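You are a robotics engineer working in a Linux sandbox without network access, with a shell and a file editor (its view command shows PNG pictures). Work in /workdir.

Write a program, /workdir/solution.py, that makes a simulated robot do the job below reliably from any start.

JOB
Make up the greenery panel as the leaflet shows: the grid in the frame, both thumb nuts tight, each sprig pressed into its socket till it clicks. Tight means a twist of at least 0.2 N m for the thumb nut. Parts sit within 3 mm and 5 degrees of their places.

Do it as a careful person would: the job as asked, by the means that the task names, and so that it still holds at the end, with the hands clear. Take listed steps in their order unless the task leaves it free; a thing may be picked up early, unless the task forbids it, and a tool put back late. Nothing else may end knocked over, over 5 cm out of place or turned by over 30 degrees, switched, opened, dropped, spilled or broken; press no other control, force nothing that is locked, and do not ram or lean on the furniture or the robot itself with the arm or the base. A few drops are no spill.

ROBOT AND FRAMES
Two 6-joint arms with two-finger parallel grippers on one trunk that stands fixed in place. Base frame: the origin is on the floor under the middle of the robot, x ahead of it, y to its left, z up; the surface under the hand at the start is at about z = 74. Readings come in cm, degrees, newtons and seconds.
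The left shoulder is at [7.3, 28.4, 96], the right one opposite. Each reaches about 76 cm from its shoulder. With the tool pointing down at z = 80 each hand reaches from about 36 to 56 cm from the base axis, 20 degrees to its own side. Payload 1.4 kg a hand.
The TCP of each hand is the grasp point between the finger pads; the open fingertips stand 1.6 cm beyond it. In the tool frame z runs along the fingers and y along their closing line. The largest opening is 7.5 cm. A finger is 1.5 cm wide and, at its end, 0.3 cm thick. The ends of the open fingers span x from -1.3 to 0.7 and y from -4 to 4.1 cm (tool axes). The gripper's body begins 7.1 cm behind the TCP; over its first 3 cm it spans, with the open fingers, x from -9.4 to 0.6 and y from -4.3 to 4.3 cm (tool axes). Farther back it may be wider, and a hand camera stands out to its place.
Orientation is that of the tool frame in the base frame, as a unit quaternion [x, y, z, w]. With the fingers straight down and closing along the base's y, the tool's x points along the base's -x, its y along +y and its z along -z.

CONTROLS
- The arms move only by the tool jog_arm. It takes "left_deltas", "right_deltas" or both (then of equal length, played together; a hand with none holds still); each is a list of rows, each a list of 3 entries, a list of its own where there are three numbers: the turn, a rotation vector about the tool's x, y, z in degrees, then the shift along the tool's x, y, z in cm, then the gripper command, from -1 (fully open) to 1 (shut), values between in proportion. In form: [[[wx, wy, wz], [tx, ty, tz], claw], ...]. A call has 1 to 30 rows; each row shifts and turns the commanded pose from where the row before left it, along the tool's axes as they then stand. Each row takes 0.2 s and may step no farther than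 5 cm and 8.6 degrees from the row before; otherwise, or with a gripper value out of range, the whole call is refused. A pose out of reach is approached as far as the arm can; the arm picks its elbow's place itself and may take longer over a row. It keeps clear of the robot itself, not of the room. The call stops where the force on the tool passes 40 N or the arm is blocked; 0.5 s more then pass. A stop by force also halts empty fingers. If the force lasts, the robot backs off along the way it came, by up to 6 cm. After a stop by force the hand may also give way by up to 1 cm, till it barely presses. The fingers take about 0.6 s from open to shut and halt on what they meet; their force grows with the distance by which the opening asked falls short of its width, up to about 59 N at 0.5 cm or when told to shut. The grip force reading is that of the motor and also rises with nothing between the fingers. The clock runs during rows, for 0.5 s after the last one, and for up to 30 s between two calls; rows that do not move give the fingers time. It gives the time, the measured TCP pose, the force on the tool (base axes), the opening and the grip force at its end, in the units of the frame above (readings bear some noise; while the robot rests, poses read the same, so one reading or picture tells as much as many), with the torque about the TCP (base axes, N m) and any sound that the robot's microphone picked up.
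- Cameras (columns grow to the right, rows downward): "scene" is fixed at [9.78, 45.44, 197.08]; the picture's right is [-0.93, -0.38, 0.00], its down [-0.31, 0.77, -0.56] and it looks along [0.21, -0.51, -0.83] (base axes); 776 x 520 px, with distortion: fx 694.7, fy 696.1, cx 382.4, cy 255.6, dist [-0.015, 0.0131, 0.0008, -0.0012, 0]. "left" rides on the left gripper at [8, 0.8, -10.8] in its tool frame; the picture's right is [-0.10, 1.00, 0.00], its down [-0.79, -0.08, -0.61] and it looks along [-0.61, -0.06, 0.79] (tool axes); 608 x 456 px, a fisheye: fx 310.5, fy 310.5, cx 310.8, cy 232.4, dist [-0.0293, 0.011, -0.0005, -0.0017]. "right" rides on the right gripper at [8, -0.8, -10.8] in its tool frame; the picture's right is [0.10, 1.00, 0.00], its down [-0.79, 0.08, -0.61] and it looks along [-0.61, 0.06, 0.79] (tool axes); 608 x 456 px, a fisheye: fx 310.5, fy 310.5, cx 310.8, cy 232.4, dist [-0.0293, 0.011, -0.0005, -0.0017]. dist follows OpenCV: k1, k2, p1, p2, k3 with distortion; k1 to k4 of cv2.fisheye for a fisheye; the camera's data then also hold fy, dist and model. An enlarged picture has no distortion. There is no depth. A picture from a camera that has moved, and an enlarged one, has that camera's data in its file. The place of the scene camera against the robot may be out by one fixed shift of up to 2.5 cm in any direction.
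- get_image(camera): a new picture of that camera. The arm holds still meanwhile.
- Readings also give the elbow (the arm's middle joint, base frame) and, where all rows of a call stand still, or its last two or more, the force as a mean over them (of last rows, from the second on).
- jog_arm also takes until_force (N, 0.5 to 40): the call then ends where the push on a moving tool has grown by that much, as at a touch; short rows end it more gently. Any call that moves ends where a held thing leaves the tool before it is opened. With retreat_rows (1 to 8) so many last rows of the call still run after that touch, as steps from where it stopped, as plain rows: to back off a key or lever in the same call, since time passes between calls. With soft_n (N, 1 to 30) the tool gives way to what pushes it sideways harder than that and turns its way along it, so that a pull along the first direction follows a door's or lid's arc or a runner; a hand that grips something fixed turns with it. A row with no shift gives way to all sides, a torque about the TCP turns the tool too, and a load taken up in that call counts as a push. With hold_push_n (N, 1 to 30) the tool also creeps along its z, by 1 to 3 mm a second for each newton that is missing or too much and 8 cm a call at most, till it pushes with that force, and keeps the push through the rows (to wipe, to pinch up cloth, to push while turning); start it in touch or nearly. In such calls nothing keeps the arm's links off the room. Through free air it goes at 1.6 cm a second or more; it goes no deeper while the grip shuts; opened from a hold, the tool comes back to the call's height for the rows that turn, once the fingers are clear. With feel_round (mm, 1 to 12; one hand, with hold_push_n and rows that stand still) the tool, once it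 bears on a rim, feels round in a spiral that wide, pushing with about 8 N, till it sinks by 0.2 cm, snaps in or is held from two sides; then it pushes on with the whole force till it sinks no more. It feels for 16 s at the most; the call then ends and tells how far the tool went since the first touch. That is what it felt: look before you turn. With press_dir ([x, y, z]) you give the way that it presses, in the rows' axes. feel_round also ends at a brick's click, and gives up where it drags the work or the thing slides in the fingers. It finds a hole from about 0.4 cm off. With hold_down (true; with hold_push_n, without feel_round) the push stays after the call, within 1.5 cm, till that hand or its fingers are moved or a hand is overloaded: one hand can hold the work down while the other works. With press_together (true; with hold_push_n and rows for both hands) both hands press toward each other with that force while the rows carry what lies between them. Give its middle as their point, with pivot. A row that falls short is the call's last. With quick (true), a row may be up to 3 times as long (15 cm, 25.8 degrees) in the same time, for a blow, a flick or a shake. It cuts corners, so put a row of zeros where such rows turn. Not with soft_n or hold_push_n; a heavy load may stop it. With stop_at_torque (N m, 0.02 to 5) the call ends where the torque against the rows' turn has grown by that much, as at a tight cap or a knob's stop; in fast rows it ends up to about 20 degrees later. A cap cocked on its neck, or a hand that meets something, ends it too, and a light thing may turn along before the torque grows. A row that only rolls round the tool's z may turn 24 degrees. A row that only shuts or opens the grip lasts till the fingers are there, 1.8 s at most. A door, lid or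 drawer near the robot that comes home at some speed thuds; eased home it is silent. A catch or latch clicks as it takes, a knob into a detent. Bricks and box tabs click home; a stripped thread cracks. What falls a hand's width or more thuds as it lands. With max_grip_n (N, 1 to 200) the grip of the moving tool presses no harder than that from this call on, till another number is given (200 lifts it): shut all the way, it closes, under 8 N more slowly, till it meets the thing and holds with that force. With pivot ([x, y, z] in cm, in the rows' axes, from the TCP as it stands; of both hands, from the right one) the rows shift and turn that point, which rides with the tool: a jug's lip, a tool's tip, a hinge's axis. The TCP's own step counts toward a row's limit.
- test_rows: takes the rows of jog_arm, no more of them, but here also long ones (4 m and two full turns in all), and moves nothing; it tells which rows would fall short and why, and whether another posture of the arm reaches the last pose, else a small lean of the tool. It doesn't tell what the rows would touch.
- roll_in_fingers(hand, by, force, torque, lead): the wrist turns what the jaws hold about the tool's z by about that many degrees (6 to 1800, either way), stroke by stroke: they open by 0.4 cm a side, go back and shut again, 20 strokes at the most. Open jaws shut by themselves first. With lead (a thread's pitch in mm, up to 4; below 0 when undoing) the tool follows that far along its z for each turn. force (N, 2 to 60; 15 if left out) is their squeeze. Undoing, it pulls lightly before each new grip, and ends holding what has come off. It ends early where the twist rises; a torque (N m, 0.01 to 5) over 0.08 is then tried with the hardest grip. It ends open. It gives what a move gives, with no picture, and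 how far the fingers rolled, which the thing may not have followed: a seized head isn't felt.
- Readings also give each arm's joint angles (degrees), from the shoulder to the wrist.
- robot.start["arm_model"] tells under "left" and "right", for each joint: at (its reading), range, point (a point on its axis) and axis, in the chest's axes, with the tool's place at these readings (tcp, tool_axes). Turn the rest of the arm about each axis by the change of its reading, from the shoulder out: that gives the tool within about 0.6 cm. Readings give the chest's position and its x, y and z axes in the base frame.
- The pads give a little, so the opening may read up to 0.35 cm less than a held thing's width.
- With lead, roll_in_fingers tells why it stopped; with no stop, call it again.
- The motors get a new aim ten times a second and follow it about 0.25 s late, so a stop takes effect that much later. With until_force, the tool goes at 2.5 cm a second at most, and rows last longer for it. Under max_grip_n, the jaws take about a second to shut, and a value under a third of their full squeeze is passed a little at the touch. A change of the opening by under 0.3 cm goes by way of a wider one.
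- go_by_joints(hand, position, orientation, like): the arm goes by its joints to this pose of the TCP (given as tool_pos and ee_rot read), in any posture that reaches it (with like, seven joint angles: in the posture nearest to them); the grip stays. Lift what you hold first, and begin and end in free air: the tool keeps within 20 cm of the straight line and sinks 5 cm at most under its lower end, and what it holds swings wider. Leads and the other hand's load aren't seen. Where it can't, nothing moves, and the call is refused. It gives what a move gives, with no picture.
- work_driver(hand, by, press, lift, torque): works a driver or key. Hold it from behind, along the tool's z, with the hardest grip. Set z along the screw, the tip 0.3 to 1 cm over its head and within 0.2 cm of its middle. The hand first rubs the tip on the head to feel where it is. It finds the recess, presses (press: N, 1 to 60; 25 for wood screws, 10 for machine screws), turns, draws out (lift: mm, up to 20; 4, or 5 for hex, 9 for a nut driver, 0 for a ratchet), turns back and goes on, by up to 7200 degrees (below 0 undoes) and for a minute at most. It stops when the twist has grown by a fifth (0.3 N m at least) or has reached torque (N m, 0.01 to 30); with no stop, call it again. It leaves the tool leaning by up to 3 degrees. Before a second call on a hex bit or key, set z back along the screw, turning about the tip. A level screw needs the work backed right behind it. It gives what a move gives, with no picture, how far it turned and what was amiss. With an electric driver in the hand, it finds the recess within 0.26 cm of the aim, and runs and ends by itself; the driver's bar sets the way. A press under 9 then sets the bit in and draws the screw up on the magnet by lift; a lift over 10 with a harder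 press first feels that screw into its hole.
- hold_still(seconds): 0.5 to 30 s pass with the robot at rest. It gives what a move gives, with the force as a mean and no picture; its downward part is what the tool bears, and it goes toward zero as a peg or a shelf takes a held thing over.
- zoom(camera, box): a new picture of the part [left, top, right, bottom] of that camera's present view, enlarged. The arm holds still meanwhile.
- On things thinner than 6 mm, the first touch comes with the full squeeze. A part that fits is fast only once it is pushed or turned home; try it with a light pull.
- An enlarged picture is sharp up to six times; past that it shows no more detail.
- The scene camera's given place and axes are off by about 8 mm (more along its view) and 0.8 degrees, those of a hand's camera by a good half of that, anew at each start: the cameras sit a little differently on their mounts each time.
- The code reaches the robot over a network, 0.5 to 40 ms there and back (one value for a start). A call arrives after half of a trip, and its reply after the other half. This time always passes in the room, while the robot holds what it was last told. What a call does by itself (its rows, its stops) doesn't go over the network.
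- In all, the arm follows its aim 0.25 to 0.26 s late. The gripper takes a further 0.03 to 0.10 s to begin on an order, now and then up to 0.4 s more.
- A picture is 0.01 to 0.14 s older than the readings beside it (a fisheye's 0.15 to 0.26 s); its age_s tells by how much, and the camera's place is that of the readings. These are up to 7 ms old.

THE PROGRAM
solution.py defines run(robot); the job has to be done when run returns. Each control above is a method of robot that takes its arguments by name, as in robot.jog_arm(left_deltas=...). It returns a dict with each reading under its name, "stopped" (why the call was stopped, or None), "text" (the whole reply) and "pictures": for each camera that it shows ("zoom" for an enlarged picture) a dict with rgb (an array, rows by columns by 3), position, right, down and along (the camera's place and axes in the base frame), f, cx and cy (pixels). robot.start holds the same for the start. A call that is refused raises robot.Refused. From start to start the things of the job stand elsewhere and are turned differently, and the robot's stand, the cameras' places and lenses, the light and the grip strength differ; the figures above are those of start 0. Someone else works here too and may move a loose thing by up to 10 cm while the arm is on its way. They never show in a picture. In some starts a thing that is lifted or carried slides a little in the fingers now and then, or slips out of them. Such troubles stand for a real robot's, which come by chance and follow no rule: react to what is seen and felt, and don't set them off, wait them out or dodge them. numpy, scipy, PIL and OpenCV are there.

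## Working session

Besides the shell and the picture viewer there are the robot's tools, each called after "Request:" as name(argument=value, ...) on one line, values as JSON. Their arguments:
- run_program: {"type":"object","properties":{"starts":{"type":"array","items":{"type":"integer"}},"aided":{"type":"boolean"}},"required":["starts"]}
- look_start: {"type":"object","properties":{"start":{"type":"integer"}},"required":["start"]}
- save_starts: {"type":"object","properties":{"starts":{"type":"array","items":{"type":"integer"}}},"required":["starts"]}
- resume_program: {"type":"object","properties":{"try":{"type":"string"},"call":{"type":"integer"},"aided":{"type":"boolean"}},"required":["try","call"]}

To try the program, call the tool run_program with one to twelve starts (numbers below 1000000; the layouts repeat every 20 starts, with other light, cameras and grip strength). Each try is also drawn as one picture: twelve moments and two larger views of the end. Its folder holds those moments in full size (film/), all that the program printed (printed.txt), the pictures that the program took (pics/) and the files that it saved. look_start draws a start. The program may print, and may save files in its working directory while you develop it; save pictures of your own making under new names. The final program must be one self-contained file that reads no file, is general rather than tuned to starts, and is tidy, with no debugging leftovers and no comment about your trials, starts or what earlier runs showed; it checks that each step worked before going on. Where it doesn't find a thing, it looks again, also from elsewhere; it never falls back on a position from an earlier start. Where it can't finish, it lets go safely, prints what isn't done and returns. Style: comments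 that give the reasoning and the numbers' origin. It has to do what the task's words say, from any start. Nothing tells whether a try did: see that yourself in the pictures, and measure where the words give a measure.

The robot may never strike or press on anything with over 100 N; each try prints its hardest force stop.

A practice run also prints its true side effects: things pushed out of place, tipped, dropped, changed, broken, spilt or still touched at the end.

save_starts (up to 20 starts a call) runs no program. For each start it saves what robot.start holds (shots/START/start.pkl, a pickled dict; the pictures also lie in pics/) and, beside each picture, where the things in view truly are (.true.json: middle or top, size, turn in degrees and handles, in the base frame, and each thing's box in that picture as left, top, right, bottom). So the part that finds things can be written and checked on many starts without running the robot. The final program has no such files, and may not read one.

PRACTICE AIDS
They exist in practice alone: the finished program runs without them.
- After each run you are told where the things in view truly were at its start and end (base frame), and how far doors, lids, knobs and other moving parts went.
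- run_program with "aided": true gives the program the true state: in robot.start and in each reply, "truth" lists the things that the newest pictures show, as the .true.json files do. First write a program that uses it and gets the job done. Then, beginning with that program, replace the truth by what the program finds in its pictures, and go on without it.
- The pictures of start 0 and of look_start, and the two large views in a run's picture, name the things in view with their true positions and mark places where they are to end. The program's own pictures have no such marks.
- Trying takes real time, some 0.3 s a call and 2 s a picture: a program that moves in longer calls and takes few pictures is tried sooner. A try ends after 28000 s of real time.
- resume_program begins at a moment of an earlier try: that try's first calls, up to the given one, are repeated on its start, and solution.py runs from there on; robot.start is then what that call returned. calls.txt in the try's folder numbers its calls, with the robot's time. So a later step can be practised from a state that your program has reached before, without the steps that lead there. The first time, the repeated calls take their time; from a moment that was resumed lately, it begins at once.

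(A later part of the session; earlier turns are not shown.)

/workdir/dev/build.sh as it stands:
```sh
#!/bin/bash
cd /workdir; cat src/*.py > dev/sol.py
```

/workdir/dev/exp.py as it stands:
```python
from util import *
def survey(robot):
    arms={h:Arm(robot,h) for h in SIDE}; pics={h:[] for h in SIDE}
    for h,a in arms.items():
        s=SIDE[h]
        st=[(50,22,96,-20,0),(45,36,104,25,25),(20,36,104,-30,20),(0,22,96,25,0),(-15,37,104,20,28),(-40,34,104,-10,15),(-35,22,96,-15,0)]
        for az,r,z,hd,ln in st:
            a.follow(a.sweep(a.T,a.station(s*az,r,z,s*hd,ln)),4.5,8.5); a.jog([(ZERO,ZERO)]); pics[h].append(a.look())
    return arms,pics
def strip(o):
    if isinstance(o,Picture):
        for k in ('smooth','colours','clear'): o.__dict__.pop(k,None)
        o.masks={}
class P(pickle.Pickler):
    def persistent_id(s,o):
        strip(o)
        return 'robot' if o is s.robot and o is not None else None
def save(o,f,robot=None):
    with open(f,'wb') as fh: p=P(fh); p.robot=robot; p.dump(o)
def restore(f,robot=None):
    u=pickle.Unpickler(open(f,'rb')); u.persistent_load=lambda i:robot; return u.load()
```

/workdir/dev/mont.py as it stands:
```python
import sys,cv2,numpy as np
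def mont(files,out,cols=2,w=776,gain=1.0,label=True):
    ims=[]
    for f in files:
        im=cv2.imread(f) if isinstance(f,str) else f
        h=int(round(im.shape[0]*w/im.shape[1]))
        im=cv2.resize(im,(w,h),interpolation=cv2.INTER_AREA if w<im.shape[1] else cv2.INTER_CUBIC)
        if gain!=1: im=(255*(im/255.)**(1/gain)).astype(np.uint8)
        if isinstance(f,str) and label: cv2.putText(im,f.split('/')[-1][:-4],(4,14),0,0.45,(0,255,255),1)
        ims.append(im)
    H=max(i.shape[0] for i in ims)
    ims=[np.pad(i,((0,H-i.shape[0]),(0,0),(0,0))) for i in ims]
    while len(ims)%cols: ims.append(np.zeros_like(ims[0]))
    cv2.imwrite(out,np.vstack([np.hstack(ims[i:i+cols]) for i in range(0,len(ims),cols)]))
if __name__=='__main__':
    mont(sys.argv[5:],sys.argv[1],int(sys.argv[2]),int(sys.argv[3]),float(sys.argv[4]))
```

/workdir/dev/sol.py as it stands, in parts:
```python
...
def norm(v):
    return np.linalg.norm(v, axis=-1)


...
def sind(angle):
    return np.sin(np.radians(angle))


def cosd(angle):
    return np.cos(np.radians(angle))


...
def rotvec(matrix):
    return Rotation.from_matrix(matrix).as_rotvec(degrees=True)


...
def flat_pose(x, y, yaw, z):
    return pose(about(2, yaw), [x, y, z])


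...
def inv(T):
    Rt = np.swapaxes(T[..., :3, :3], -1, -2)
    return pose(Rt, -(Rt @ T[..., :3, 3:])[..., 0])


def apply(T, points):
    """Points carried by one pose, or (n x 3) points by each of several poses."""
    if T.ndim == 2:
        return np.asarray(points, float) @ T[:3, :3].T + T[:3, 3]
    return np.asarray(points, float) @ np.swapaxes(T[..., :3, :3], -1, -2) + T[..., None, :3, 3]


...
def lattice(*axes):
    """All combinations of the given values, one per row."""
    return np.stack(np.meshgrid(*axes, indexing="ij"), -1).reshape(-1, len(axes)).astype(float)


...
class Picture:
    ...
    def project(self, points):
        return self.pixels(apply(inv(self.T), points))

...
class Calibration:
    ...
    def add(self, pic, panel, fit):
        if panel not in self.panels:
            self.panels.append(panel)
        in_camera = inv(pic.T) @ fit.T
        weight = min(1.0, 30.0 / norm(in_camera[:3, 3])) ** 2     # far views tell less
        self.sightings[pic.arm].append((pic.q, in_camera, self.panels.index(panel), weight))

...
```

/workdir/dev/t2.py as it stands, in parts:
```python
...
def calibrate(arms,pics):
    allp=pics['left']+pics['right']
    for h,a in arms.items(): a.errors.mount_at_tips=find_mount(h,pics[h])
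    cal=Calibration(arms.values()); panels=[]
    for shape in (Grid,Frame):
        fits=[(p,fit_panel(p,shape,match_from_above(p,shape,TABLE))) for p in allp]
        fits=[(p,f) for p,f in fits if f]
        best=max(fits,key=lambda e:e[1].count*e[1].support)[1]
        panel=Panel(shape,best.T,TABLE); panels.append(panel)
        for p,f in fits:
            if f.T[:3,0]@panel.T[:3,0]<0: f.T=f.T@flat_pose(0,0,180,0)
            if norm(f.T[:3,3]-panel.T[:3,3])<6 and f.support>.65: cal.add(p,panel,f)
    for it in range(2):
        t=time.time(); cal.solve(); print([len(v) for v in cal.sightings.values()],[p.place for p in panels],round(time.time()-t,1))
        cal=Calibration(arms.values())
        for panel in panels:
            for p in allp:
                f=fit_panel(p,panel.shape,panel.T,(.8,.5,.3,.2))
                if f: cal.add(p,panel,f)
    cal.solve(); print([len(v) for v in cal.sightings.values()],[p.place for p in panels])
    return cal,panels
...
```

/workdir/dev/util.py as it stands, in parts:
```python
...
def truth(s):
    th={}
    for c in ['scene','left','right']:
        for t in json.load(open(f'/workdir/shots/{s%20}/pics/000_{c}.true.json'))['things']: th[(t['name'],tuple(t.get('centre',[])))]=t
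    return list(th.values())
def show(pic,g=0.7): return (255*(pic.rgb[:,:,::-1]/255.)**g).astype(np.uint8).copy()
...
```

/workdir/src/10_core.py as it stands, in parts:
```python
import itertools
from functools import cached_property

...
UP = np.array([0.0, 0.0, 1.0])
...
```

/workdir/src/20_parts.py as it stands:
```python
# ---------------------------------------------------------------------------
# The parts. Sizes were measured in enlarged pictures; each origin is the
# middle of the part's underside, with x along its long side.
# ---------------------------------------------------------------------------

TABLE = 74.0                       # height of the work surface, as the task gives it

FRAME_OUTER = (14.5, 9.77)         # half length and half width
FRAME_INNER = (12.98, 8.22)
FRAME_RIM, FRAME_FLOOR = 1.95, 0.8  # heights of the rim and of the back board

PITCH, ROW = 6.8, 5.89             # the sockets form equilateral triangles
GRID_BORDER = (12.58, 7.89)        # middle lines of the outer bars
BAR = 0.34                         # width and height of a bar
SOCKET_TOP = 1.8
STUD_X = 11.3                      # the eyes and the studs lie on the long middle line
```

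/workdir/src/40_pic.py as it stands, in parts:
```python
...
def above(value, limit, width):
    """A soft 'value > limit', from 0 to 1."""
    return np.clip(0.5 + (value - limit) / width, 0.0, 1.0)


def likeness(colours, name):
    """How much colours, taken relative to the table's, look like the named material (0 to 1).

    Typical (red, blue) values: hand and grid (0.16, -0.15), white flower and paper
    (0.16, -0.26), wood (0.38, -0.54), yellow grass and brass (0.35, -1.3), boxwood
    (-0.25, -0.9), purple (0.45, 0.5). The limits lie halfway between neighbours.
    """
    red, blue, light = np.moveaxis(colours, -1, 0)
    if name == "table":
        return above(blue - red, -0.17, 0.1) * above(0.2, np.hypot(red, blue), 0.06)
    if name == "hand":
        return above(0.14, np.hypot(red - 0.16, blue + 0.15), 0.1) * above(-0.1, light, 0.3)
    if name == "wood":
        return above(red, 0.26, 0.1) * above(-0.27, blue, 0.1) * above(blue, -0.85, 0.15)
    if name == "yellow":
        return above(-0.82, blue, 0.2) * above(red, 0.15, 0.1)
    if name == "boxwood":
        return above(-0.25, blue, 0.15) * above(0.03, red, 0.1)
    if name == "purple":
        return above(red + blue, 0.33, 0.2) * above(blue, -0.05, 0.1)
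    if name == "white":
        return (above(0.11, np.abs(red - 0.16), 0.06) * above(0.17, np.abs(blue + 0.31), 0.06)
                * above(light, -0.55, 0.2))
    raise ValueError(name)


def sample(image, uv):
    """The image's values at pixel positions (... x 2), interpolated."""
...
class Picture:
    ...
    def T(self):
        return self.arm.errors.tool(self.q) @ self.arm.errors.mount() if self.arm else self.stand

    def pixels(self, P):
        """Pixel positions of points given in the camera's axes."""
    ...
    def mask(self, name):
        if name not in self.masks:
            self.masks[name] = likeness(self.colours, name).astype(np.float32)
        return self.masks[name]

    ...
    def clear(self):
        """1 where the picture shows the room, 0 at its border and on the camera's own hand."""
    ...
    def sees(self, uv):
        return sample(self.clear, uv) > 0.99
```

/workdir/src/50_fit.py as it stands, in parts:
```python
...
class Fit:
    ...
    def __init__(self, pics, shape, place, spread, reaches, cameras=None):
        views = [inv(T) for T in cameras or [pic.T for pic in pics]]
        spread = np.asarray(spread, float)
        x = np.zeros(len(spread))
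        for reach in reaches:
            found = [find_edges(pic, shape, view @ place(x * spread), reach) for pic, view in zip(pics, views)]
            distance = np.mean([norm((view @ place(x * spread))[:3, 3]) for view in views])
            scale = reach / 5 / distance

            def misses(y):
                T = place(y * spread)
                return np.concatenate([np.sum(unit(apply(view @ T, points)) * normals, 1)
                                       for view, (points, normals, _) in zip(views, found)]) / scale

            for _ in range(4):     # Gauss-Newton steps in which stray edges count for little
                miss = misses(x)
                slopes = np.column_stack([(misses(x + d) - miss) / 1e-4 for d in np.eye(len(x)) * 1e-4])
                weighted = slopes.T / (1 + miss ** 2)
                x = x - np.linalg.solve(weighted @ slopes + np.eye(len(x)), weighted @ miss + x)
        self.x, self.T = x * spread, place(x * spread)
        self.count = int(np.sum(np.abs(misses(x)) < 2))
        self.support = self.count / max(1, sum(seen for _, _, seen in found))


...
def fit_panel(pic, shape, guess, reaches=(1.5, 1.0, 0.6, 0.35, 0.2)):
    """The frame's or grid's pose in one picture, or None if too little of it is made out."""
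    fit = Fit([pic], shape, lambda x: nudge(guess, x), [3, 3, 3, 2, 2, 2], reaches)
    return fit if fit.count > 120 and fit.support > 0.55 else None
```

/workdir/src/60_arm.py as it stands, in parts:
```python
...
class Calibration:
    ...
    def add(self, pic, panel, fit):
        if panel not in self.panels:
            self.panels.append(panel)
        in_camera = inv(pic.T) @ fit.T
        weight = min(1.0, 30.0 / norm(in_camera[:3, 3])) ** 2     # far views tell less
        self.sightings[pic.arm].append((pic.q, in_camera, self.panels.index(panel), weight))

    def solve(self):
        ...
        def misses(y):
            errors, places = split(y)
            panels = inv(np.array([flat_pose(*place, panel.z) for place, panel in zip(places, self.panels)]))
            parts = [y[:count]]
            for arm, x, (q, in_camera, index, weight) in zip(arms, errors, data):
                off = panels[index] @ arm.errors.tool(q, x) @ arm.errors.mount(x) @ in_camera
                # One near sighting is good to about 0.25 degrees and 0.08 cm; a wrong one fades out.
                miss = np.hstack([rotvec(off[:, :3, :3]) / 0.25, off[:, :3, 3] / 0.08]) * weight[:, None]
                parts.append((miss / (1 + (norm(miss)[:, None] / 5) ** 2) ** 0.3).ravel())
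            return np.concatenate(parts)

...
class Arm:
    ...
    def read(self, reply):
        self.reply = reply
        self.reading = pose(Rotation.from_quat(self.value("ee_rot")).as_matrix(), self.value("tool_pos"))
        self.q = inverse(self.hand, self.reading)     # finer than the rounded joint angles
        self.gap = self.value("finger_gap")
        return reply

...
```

```bash
cd /workdir; python3 - <<'E'
s=open('src/50_fit.py').read()
s=s.replace('''        self.x, self.T = x * spread, place(x * spread)
''','''        self.x, self.T = x * spread, place(x * spread)
        # Neighbours on one edge share their errors, so about 15 of them count as one.
        self.covariance = np.linalg.inv(weighted @ slopes / 15 + np.eye(len(x))) * np.outer(spread, spread)
''')
open('src/50_fit.py','w').write(s)
s=open('src/60_arm.py').read()
s=s.replace('''        in_camera = inv(pic.T) @ fit.T
        weight = min(1.0, 30.0 / norm(in_camera[:3, 3])) ** 2     # far views tell less
        self.sightings[pic.arm].append((pic.q, in_camera, self.panels.index(panel), weight))
''','''        # The arm's model itself is good to about 0.12 degrees and 0.05 cm.
        weight = np.linalg.inv(np.linalg.cholesky(fit.covariance + np.diag([0.12] * 3 + [0.05] * 3) ** 2))
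        self.sightings[pic.arm].append((pic.q, inv(pic.T) @ fit.T, self.panels.index(panel), weight))
''')
s=s.replace('''                # One near sighting is good to about 0.25 degrees and 0.08 cm; a wrong one fades out.
                miss = np.hstack([rotvec(off[:, :3, :3]) / 0.25, off[:, :3, 3] / 0.08]) * weight[:, None]
                parts.append((miss / (1 + (norm(miss)[:, None] / 5) ** 2) ** 0.3).ravel())
''','''                miss = np.einsum("nij,nj->ni", weight, np.hstack([rotvec(off[:, :3, :3]), off[:, :3, 3]]))
                parts.append((miss / (1 + (norm(miss)[:, None] / 5) ** 2) ** 0.4).ravel())   # a wrong one fades out
''')
open('src/60_arm.py','w').write(s)
s=open('src/40_pic.py').read()
s=s.replace('''return above(-0.82, blue, 0.2) * above(red, 0.15, 0.1)''','''return above(-0.82, blue, 0.2) * above(red, 0.15, 0.1) * above(0.65, red, 0.1)''')
open('src/40_pic.py','w').write(s)
s=open('dev/t2.py').read()
s=s.replace("f.T=f.T@flat_pose(0,0,180,0)","f=fit_panel(p,shape,f.T@flat_pose(0,0,180,0),(.3,.2))").replace("if norm(f.T","if f and norm(f.T")
open('dev/t2.py','w').write(s)
E
dev/build.sh; cd dev; python3 t2.py | grep -v "^  " | grep -v "^left\|^right"; cat > t3.py <<'E'
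from exp import *
def ring(n,r): a=np.arange(n)*360/n; return r*np.stack([cosd(a),sind(a)],1)
def scoremap(pics,name,z,rin,rout):
    xs,ys=np.arange(10,85,.5),np.arange(-85,70,.5); P=lattice(xs,ys,[z]); S=np.zeros(len(P)); W=np.zeros(len(P))
    for p in pics:
        C=apply(inv(p.T),P); uv=p.pixels(C); d=norm(C); steep=(p.T[2,3]-z)/d
        k=np.flatnonzero(p.sees(uv)&(steep>0.4))
        sc=(p.focal[0]/d[k])[:,None,None]
        I=uv[k,None]+sc*np.r_[ring(4,rin*.4),ring(10,rin)]; O=uv[k,None]+sc*ring(14,rout)
        m=p.mask(name); w=sample(p.clear,O).mean(1)**4*steep[k]**2
        S[k]+=w*(sample(m,I).mean(1)-sample(m,O).mean(1)); W[k]+=w
    return xs,ys,(S/(W+.03)).reshape(len(xs),len(ys))
for s in (0,8,11,19):
    arms,pics,cal,panels=restore(f'/workdir/runs/006_start{s}/cal.pkl'); allp=pics['left']+pics['right']
    for name,tn,n,z,a,b in (('yellow','nut',2,75.3,.75,1.9),('white','white f',1,77.4,1.6,2.9),('yellow','yellow g',4,77.4,1.6,3.),('purple','purple f',2,77.4,1.6,2.9),('boxwood','boxw',4,77.4,1.6,2.9)):
        t=time.time(); xs,ys,S=scoremap(allp,name,z,a,b)
        pk=np.argwhere((S==ndimage.maximum_filter(S,9))&(S>.1)); pk=pk[np.argsort(-S[tuple(pk.T)])][:n+2]
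        tr=np.array([t['centre'][:2] for t in truth(s) if tn in t['name']])
        print(s,tn,' '.join(f"({xs[i]:.0f},{ys[j]:.0f}) {S[i,j]:.2f} d{norm(tr-[xs[i],ys[j]]).min():.1f}" for i,j in pk),round(time.time()-t,1))
E
python3 t3.py
```

```text
0 [('lat', [33.5, 7.9, 74.9], 166.0)]
[5, 8] [array([ 32.76,   8.4 , 167.7 ]), array([ 39.38, -27.3 ,  91.47])] 0.3
[7, 9] [array([ 32.89,   8.36, 167.65]), array([ 39.4 , -27.32,  91.27])] 0.1
[7, 9] [array([ 32.89,   8.36, 167.65]), array([ 39.4 , -27.33,  91.27])]
8 [('lat', [47.7, 14.0, 74.9], 156.0), ('wal', [49.2, -18.0, 75.3], -90.0)]
[7, 7] [array([ 47.99,  13.65, 155.18]), array([ 49.27, -18.25,  89.21])] 0.2
[8, 8] [array([ 48.03,  13.68, 155.14]), array([ 49.22, -18.35,  89.14])] 0.1
[8, 8] [array([ 48.03,  13.68, 155.13]), array([ 49.22, -18.35,  89.14])]
0 nut (53,-19) 0.96 d1.1 (45,-8) 0.94 d1.1 (30,-66) 0.56 d52.0 (45,-64) 0.48 d44.1 0.5
0 white f (19,-51) 0.96 d1.4 (70,-84) 0.57 d61.4 (48,-84) 0.52 d44.2 0.2
0 yellow g (56,-51) 0.97 d1.1 (24,-24) 0.95 d0.4 (44,-63) 0.93 d1.3 (29,-66) 0.89 d2.2 (32,-84) 0.50 d16.6 (22,-85) 0.48 d17.4 0.2
0 purple f (56,-60) 0.98 d1.3 (41,-44) 0.90 d1.5 (32,-70) 0.61 d24.6 (22,-78) 0.58 d36.8 0.2
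0 boxw (44,-56) 0.98 d1.2 (20,-61) 0.98 d1.1 (23,-36) 0.98 d0.6 (54,-42) 0.96 d1.2 (48,36) 0.67 d76.8 (29,-70) 0.20 d12.7 0.2
8 nut (28,-8) 0.94 d0.4 (32,-16) 0.89 d0.3 (66,-44) 0.46 d43.1 (41,-76) 0.45 d61.4 0.5
8 white f (77,-75) 0.54 d62.6 (70,65) 0.45 d103.0 (47,-80) 0.43 d50.8 0.2
8 yellow g (52,-56) 0.98 d0.7 (30,-28) 0.97 d0.4 (26,-42) 0.97 d0.3 (64,-43) 0.94 d0.4 (39,-76) 0.61 d24.4 (30,-84) 0.48 d35.8 0.2
8 purple f (44,-56) 0.96 d0.9 (48,-40) 0.95 d0.3 (40,-61) 0.50 d7.3 (30,-68) 0.46 d19.8 0.2
8 boxw (60,-56) 0.98 d0.9 (36,-52) 0.97 d0.5 (64,-25) 0.97 d0.6 (28,-52) 0.94 d0.5 (60,45) 0.67 d69.6 (32,-31) 0.21 d20.3 0.2
11 nut (26,-14) 0.98 d0.4 (62,-44) 0.85 d0.7 (66,-60) 0.50 d16.5 (42,-58) 0.46 d25.2 0.5
11 white f (54,-66) 0.95 d1.1 (76,-85) 0.64 d30.1 (66,-34) 0.47 d33.2 0.2
11 yellow g (42,-57) 0.96 d0.7 (65,-58) 0.96 d1.0 (33,-20) 0.95 d0.6 (32,-42) 0.94 d0.3 (35,-85) 0.40 d29.7 (31,-85) 0.39 d30.9 0.2
11 purple f (30,-29) 0.97 d0.7 (61,-68) 0.96 d1.0 (30,-79) 0.53 d33.9 (40,-70) 0.53 d21.9 0.2
11 boxw (32,-60) 0.98 d0.9 (46,-65) 0.98 d0.8 (54,-58) 0.97 d1.2 (38,-45) 0.90 d0.9 (60,35) 0.64 d83.4 0.2
19 nut (24,4) 0.83 d0.4 (56,-18) 0.64 d0.2 (42,-2) 0.51 d19.4 (40,-2) 0.51 d16.7 0.5
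19 white f (74,13) 0.89 d0.4 (44,53) 0.34 d49.9 (66,-76) 0.34 d90.2 0.3
19 yellow g (60,-6) 0.85 d0.5 (62,-14) 0.85 d0.3 (36,-12) 0.81 d0.8 (40,-2) 0.61 d0.3 (72,-44) 0.46 d32.3 (74,-32) 0.46 d22.5 0.3
19 purple f (32,-0) 0.97 d0.3 (56,-2) 0.89 d0.6 (62,-34) 0.44 d34.1 (64,-22) 0.44 d22.2 0.2
19 boxw (67,-9) 0.92 d0.6 (74,-2) 0.92 d0.5 (42,-16) 0.91 d0.4 (52,-14) 0.76 d0.7 (40,-3) 0.10 d13.2 0.2Traceback (most recent call last):
  File "/workdir/dev/t2.py", line 32, in <module>
    if s in(8,19): print('   ',i,round(w,2),rotvec(off[:3,:3]),off[:3,3])
                                 ~~~~~^^^^^
TypeError: type numpy.ndarray doesn't define __round__ method
```

```bash
cd /workdir/dev; sed -i 's/round(w,2),//' t2.py; python3 t2.py >/dev/null; cat > t4.py <<'E'
from exp import *
ims=[]
for s,c in ((8,(32,-30.5,76.5)),(19,(40,-2.5,76.5)),(0,(29,-66.5,76.5)),(11,(38.5,-45.5,76.3)),(0,(41,-45,76.3))):
    arms,pics,cal,panels=restore(f'/workdir/runs/006_start{s}/cal.pkl'); allp=pics['left']+pics['right']
    L=sorted([p for p in allp if p.sees(p.project(c))],key=lambda p:norm(p.T[:3,3]-c))[:3]
    for p in L:
        uv=p.project(c); r=int(4.5*310/norm(p.T[:3,3]-c))
        ims.append(cv2.getRectSubPix(show(p),(2*r,2*r),tuple(uv.tolist())))
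        if s==8: print(sample(p.colours,uv+np.c_[np.linspace(-.6,.6,11)*r,np.zeros(11)]).T)
mont(ims,'/workdir/view/a.png',6,280)
E
python3 t4.py
```

```text
[[ 0.12  0.14  0.09  0.15  0.13  0.06  0.16  0.31  0.41  0.33  0.37]
 [-0.15 -0.31 -0.31 -0.23 -0.27 -0.45 -0.39 -1.13 -1.39 -1.61 -1.65]
 [-0.48 -0.73 -0.45 -0.32 -0.43 -1.02 -1.1  -1.   -1.25 -1.23 -1.14]]
[[ 0.05  0.08  0.11  0.14  0.01  0.01  0.14  0.16  0.15  0.06  0.01]
 [-0.07 -0.28 -0.42 -0.32 -0.55 -0.58 -0.37 -0.34 -0.25 -0.04 -0.  ]
 [-1.22 -1.48 -0.87 -0.74 -1.12 -1.24 -1.14 -1.11 -0.98 -0.49 -0.28]]
[[-0.    0.01  0.07  0.12  0.12  0.28  0.38  0.37  0.32  0.33  0.33]
 [ 0.   -0.09 -0.38 -0.28 -0.42 -0.78 -1.48 -1.69 -1.46 -1.45 -1.32]
 [-0.18 -0.43 -0.87 -0.78 -0.88 -1.04 -1.13 -0.99 -0.63 -0.62 -0.95]]
```

View /workdir/view/a.png

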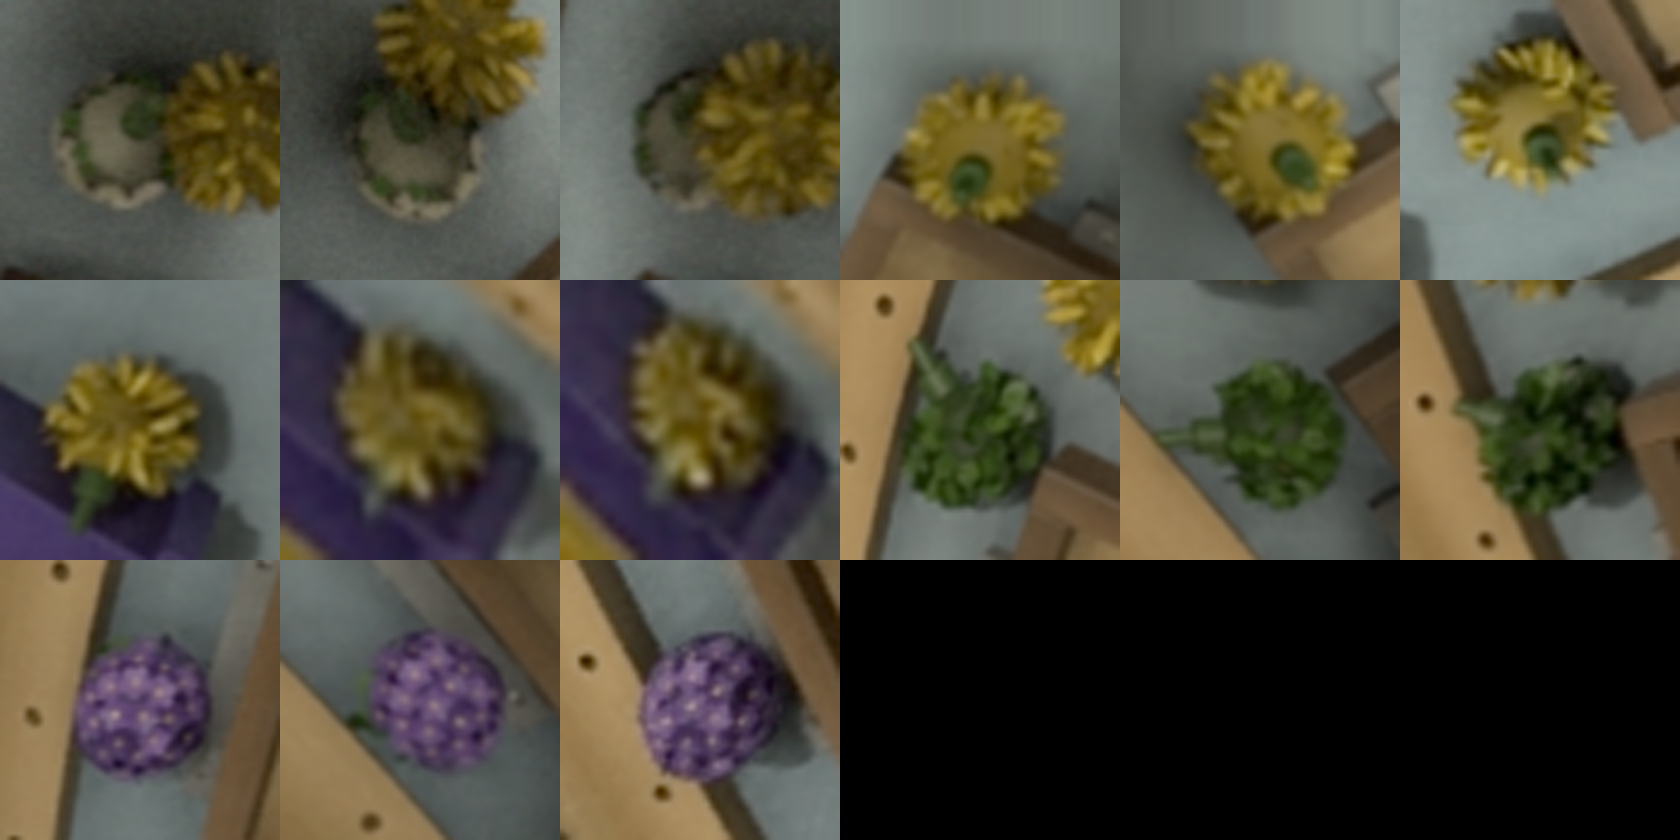

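```bash
cd /workdir/dev; cat > t4.py <<'E'
from exp import *
seen={}
for s in (1,4,5,8,9,10,11,12,17,18):
    T=truth(s); f=[t for t in T if 'frame' in t['name']][0]
    for t in T:
        if 'sprig' in t['name'] and 'holder' not in t['name'] or 'nut' in t['name'] or 'grid' in t['name']: continue
        seen.setdefault((t['name'],tuple(t['size'])),[]).append((round(t['centre'][0]-f['centre'][0]),round(t['centre'][1]-f['centre'][1]),round(t['yaw'])))
for k,v in seen.items(): print(k,sorted(set(v))[:3])
E
python3 t4.py; ls ../runs/002_start14/pics | head -30 | tr '\n' ' '; python3 mont.py ../view/a.png 2 900 1.3 ../shots/14/pics/000_scene.png ../shots/19/pics/000_scene.png
```

```text
('sprig holder', (9.6, 30.4, 1.6)) [(-4, -25, -90)]
('wall frame', (29.0, 19.6, 2.7)) [(0, 0, -90)]
('purple tier', (11.6, 13.0, 5.0)) [(-14, -47, -90)]
000_left.json 000_left.png 000_right.json 000_right.png 000_scene.json 000_scene.png 001_zoom.json 001_zoom.png 002_zoom.json 002_zoom.png 003_zoom.json 003_zoom.png 004_zoom.json 004_zoom.png 005_zoom.json 005_zoom.png 006_zoom.json 006_zoom.png 007_zoom.json 007_zoom.png 008_zoom.json 008_zoom.png 009_zoom.json 009_zoom.png 010_zoom.json 010_zoom.png 011_zoom.json 011_zoom.png 012_zoom.json 012_zoom.png 
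```

View /workdir/view/a.png

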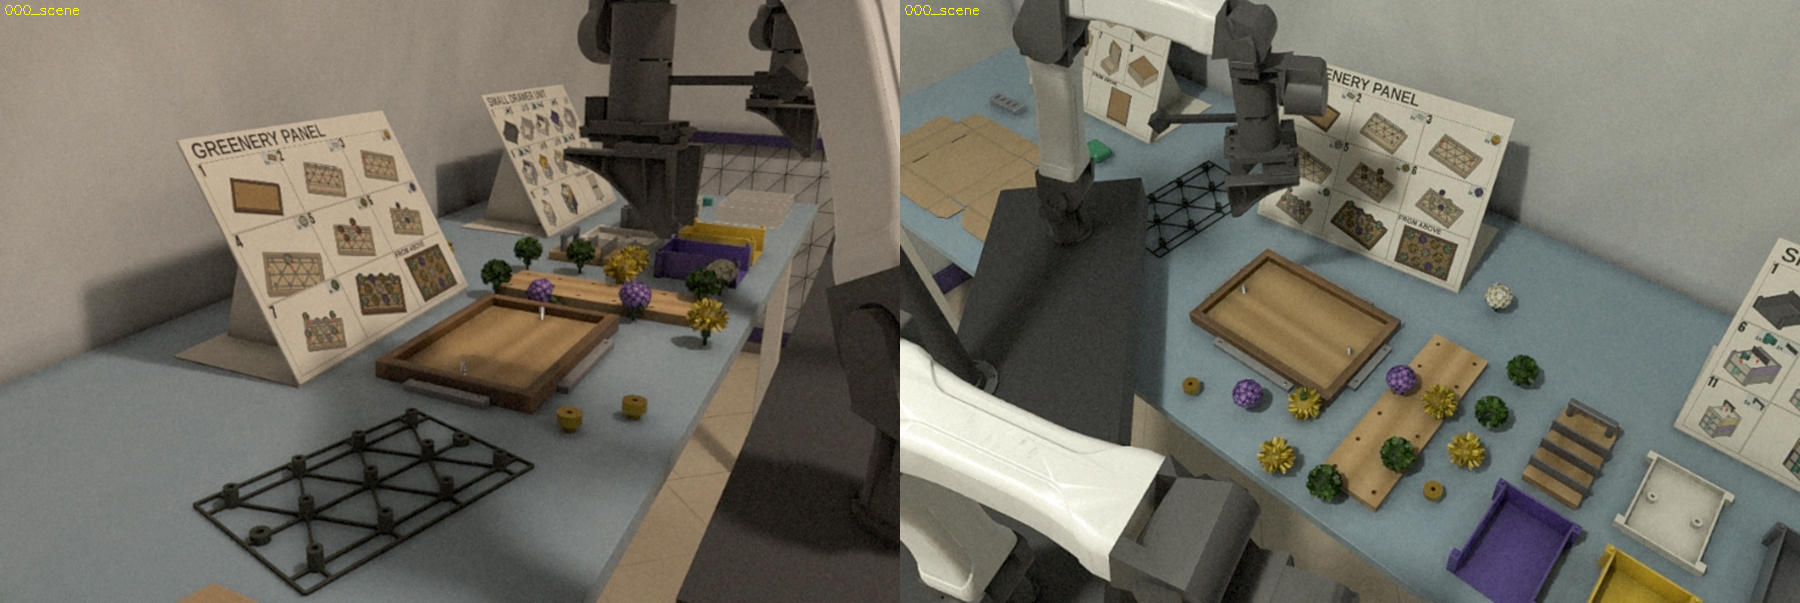

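```bash
cd /workdir; cat >> src/20_parts.py <<'E'
E
python3 - <<'E'
s=open('/workdir/src/20_parts.py').read().rstrip()+'''
STUD_TOP = 2.7
EYE_TOP = 0.8

# Nuts and sprigs: colour, how many there are, the head's radius, and its middle over the foot.
Kind = namedtuple("Kind", "name colour count radius height")
NUT = Kind("thumb nut", "yellow", 2, 1.25, 1.4)
WHITE = Kind("white sprig", "white", 1, 2.15, 3.6)
YELLOW = Kind("yellow sprig", "yellow", 4, 2.3, 3.6)
PURPLE = Kind("purple sprig", "purple", 2, 2.15, 3.6)
BOXWOOD = Kind("boxwood sprig", "boxwood", 4, 2.15, 3.6)

# The leaflet's steps 4 to 7 with the sockets of its view from above. The pattern is the
# same after half a turn, so it does not matter which way round the grid lies.
PLANTING = {
    WHITE: [(0, 0)],
    YELLOW: [(PITCH, 0), (-PITCH, 0), (PITCH / 2, ROW), (-PITCH / 2, -ROW)],
    PURPLE: [(-PITCH / 2, ROW), (PITCH / 2, -ROW)],
    BOXWOOD: [(1.5 * PITCH, ROW), (1.5 * PITCH, -ROW), (-1.5 * PITCH, ROW), (-1.5 * PITCH, -ROW)],
}
SOCKETS = np.array([socket for sockets in PLANTING.values() for socket in sockets], float)


'''
open('/workdir/src/20_parts.py','w').write(s)
s=open('/workdir/src/10_core.py').read()
s=s.replace("from functools","from collections import namedtuple\nfrom functools")
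open('/workdir/src/10_core.py','w').write(s)
s=open('/workdir/src/40_pic.py').read()
s=s.replace('''        return (above(0.11, np.abs(red - 0.16), 0.06) * above(0.17, np.abs(blue + 0.31), 0.06)
                * above(light, -0.55, 0.2))
''','''        return above(0.11, np.abs(red - 0.16), 0.06) * above(0.17, np.abs(blue + 0.31), 0.06)
''')
open('/workdir/src/40_pic.py','w').write(s)
E
cat > src/70_world.py <<'E'
# ---------------------------------------------------------------------------
# Finding the loose parts, and what stands in the hands' way
# ---------------------------------------------------------------------------

class Thing:
    """A nut or a sprig. centre is the middle of its head; axis points from its foot to there."""

    def __init__(self, kind, centre):
        self.kind, self.centre, self.axis = kind, np.asarray(centre, float), UP
        self.fitted = False


def circle(count, radius):
    angles = np.arange(count) * 360 / count
    return radius * np.column_stack([cosd(angles), sind(angles)])


def head_scores(pics, kind, points):
    """How well a head of this kind at each point agrees with the pictures (1 at best).

    A head is a disc of its colour and size with no more of that colour round it. A corner of
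    something large in the same colour reaches about 0.6.
    """
    total, weights = np.zeros(len(points)), np.zeros(len(points))
    disc = np.vstack([circle(4, 0.35), circle(12, 0.75)]) * (kind.radius - 0.1)
    halo = circle(14, kind.radius + 0.7)
    for pic in pics:
        T = pic.T
        uv, distance = pic.project(points), norm(points - T[:3, 3])
        steepness = (T[2, 3] - points[:, 2]) / distance
        k = np.flatnonzero(pic.sees(uv) & (steepness > 0.35))
        inner, outer = (uv[k, None] + ring * (pic.focal[0] / distance[k, None, None]) for ring in (disc, halo))
        own = pic.mask(kind.colour)
        # A green stem or another sprig in front of the head tells nothing either way.
        known = 1 - np.max([pic.mask(name) for name in ("yellow", "boxwood") if name != kind.colour], 0)
        filled = sample(own, inner).mean(1) / np.maximum(sample(known, inner).mean(1), 0.5)
        weight = sample(pic.clear, outer).mean(1) ** 4 * steepness[k] ** 2
        total[k] += weight * (np.minimum(filled, 1) - sample(own, outer).mean(1))
        weights[k] += weight
    return total / (weights + 0.02)


def find_heads(pics, kind, low=(10, -85), high=(85, 70)):
    """(score, place) of everything that looks like a head of this kind, the best first."""
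    xs, ys = (np.arange(a, b, 0.5) for a, b in zip(low, high))
    points = lattice(xs, ys, [TABLE + kind.height - dz for dz in ([0.1] if kind is NUT else [0, 1.3])])
    scores = head_scores(pics, kind, points).reshape(len(xs), len(ys), -1)
    peaks = np.flatnonzero((scores == ndimage.maximum_filter(scores, 11)) & (scores > 0.4))
    return sorted(zip(scores.flat[peaks], points[peaks]), key=lambda found: -found[0])


# The robot's own base plate, which reaches over the table's edge: its corners and its top.
PLATE_LOW, PLATE_HIGH, PLATE_TOP = (-9.0, -44.0), (15.5, 44.0), 85.0


class Room:
    """A height map of all that must not be touched, apart from the nuts and sprigs.

    A place is free where some picture shows the table behind it; above 2 cm, wood counts
    as free too, as the frame and the sprig holder are no higher. Other work is taken to be
    5.5 cm high. Pale things beyond the frame are leaflets on stands that slope at 60 degrees.
    """
    ORIGIN, CELL = np.array([-10.0, -95.0, TABLE]), 0.5
    SHAPE = (220, 350, 60)

    def __init__(self, pics, things, frame):
        cells = self.ORIGIN + self.CELL * lattice(range(self.SHAPE[0]), range(self.SHAPE[1]), [0])
        cells = cells.reshape(*self.SHAPE[:2], 3)
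        height, solid = np.zeros(self.SHAPE[:2]), np.ones(self.SHAPE[:2], bool)
        for level, top in ((0.7, 2.0), (2.3, 3.8), (3.8, 5.5)):
            free, seen, pale = np.zeros((3,) + self.SHAPE[:2])
            for pic in pics:
                uv = pic.project(cells + level * UP)
                sees = sample(self.bare(pic, things), uv) > 0.99
                ground = pic.mask("table") + (level > FRAME_RIM) * pic.mask("wood")
                free += sees * (sample(cv2.morphologyEx(ground, cv2.MORPH_CLOSE, np.ones((5, 5))), uv) > 0.7)
                pale += sees * sample(pic.mask("white"), uv)
                seen += sees
            solid &= ndimage.binary_opening((free <= 0.15 * seen) & (seen > 0), iterations=1)
            height[solid] = top
            if level < FRAME_RIM:
                paper = solid & (pale > 0.4 * seen)
        in_frame = apply(inv(frame), cells)
        beyond = in_frame[..., 1] * np.sign(frame[:3, 1] @ frame[:3, 3]) > FRAME_OUTER[1] + 3
        paper = ndimage.binary_closing(ndimage.binary_opening(paper & beyond, iterations=1), iterations=12)
        height = np.maximum(height, np.minimum(ndimage.distance_transform_edt(paper) * self.CELL * 1.73, 27))
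        height[np.all(np.abs(in_frame[..., :2]) < np.add(FRAME_OUTER, 0.2), -1)] = FRAME_RIM
        height[np.all(np.abs(in_frame[..., :2]) < FRAME_INNER, -1)] = 0
        height[np.all((cells[..., :2] > PLATE_LOW) & (cells[..., :2] < PLATE_HIGH), -1)] = PLATE_TOP - TABLE
        self.height = height
        filled = np.arange(self.SHAPE[2]) * self.CELL <= height[..., None] - 0.01
        self.distances = ((ndimage.distance_transform_edt(~filled) - ndimage.distance_transform_edt(filled))
                          * self.CELL - self.CELL / 2).astype(np.float32)
        self.skyline = (TABLE + ndimage.maximum_filter(height, 7)).astype(np.float32)

    @staticmethod
    def bare(pic, things):
        """Where the picture shows neither the hand nor one of the things."""
        bare = pic.clear.copy()
        for thing in things:
            radius = (thing.kind.radius + 0.9) * pic.focal[0] / norm(thing.centre - pic.T[:3, 3])
            cv2.circle(bare, tuple(pic.project(thing.centre).astype(int).tolist()), int(radius) + 2, 0, -1)
        return bare

    def distance(self, points):
        index = np.moveaxis((points - self.ORIGIN) / self.CELL, -1, 0)
        return ndimage.map_coordinates(self.distances, index, order=1, mode="nearest")

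    def top(self, points):
        """The greatest height within 1.5 cm of each point."""
        return sample(self.skyline, ((points - self.ORIGIN) / self.CELL)[..., 1::-1])


E
dev/build.sh; cd dev; cat > t3.py <<'E'
from exp import *
ims=[]
for s in (0,8,11,19):
    arms,pics,cal,panels=restore(f'/workdir/runs/006_start{s}/cal.pkl'); allp=pics['left']+pics['right']; things=[]
    for kind in (NUT,*PLANTING):
        F=find_heads(allp,kind)[:kind.count+2]
        tr=np.array([t['centre'][:2] for t in truth(s) if t['name'].startswith(kind.name[:5]) and 'tier' not in t['name']])
        print(s,kind.name,' '.join(f"({p[0]:.0f},{p[1]:.0f},{p[2]:.0f}) {sc:.2f} d{norm(tr-p[:2]).min():.0f}" for sc,p in F))
        things+=[Thing(kind,p) for sc,p in F[:kind.count]]
    t=time.time(); R=Room(allp,things,panels[1].T); print(time.time()-t)
    im=cv2.applyColorMap((np.sqrt(R.height/27)*255).astype(np.uint8),cv2.COLORMAP_JET)
    for t in things: cv2.circle(im,tuple(((t.centre-R.ORIGIN)/R.CELL)[1::-1].astype(int).tolist()),int(t.kind.radius*2),(255,255,255),1)
    ims.append(im[::-1,::-1])
mont(ims,'/workdir/view/a.png',2,875)
E
python3 t3.py
```

```text
0 thumb nut (53,-19,75) 0.89 d1 (46,-8,75) 0.85 d0 (28,-68,75) 0.58 d54 (57,-52,75) 0.47 d32
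0 white sprig (19,-52,78) 0.88 d1 (56,-42,78) 0.54 d40 (48,-85,78) 0.53 d45
0 yellow sprig (24,-24,78) 0.96 d0 (44,-63,78) 0.95 d1 (28,-66,78) 0.94 d2 (56,-51,78) 0.94 d1 (32,-84,78) 0.49 d16 (23,-84,78) 0.46 d17
0 purple sprig (42,-44,76) 0.98 d2 (56,-60,78) 0.98 d1 (32,-70,76) 0.66 d25 (22,-80,76) 0.60 d37
0 boxwood sprig (20,-61,78) 0.99 d1 (44,-56,78) 0.98 d1 (54,-42,78) 0.98 d1 (23,-36,78) 0.97 d1 (48,36,76) 0.71 d76
1.4640426635742188
8 thumb nut (28,-8,75) 0.91 d0 (32,-16,75) 0.87 d0 (66,-44,75) 0.45 d44 (26,-44,75) 0.44 d29
8 white sprig (32,-31,76) 0.73 d0 (69,-38,76) 0.50 d37 (78,-76,76) 0.50 d64
8 yellow sprig (26,-42,78) 0.98 d0 (30,-28,78) 0.98 d0 (52,-56,78) 0.97 d1 (64,-43,78) 0.95 d1 (39,-76,78) 0.63 d24 (30,-82,78) 0.52 d35
8 purple sprig (44,-55,78) 0.98 d1 (48,-40,78) 0.98 d0 (30,-68,78) 0.54 d20 (40,-61,76) 0.49 d7
8 boxwood sprig (63,-25,78) 0.99 d1 (36,-52,78) 0.98 d0 (60,-56,78) 0.97 d1 (28,-51,78) 0.94 d0 (60,44,76) 0.76 d69
1.3436501026153564
11 thumb nut (26,-14,75) 0.96 d0 (62,-44,75) 0.77 d1 (66,-60,75) 0.48 d16 (42,-58,75) 0.41 d26
11 white sprig (54,-66,78) 0.95 d1 (68,-47,76) 0.51 d22 (72,56,76) 0.49 d122
11 yellow sprig (32,-20,78) 0.97 d1 (42,-57,78) 0.97 d1 (32,-42,78) 0.95 d0 (64,-58,78) 0.93 d1 (35,-85,78) 0.44 d30 (30,-85,78) 0.42 d31
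11 purple sprig (30,-29,78) 0.98 d1 (61,-68,78) 0.98 d1 (30,-79,78) 0.53 d34 (30,-70,78) 0.53 d32
11 boxwood sprig (46,-65,78) 0.97 d1 (53,-58,78) 0.97 d1 (32,-59,78) 0.97 d1 (39,-46,76) 0.92 d0 (60,34,76) 0.75 d83
1.2774460315704346
19 thumb nut (24,4,75) 0.89 d0 (56,-18,75) 0.66 d0 (40,-0,75) 0.52 d17
19 white sprig (74,14,78) 0.94 d1 (84,-30,76) 0.40 d44
19 yellow sprig (60,-6,78) 0.91 d0 (40,-2,76) 0.90 d1 (61,-14,78) 0.90 d0 (35,-11,78) 0.86 d1 (74,-44,76) 0.55 d33 (74,-32,78) 0.53 d22
19 purple sprig (32,-0,78) 0.99 d0 (55,-1,78) 0.95 d0 (64,-34,76) 0.52 d34 (57,-28,76) 0.47 d27
19 boxwood sprig (42,-16,78) 0.97 d0 (66,-8,78) 0.97 d1 (72,-2,78) 0.96 d1 (52,-14,78) 0.92 d0
1.3324966430664062
```

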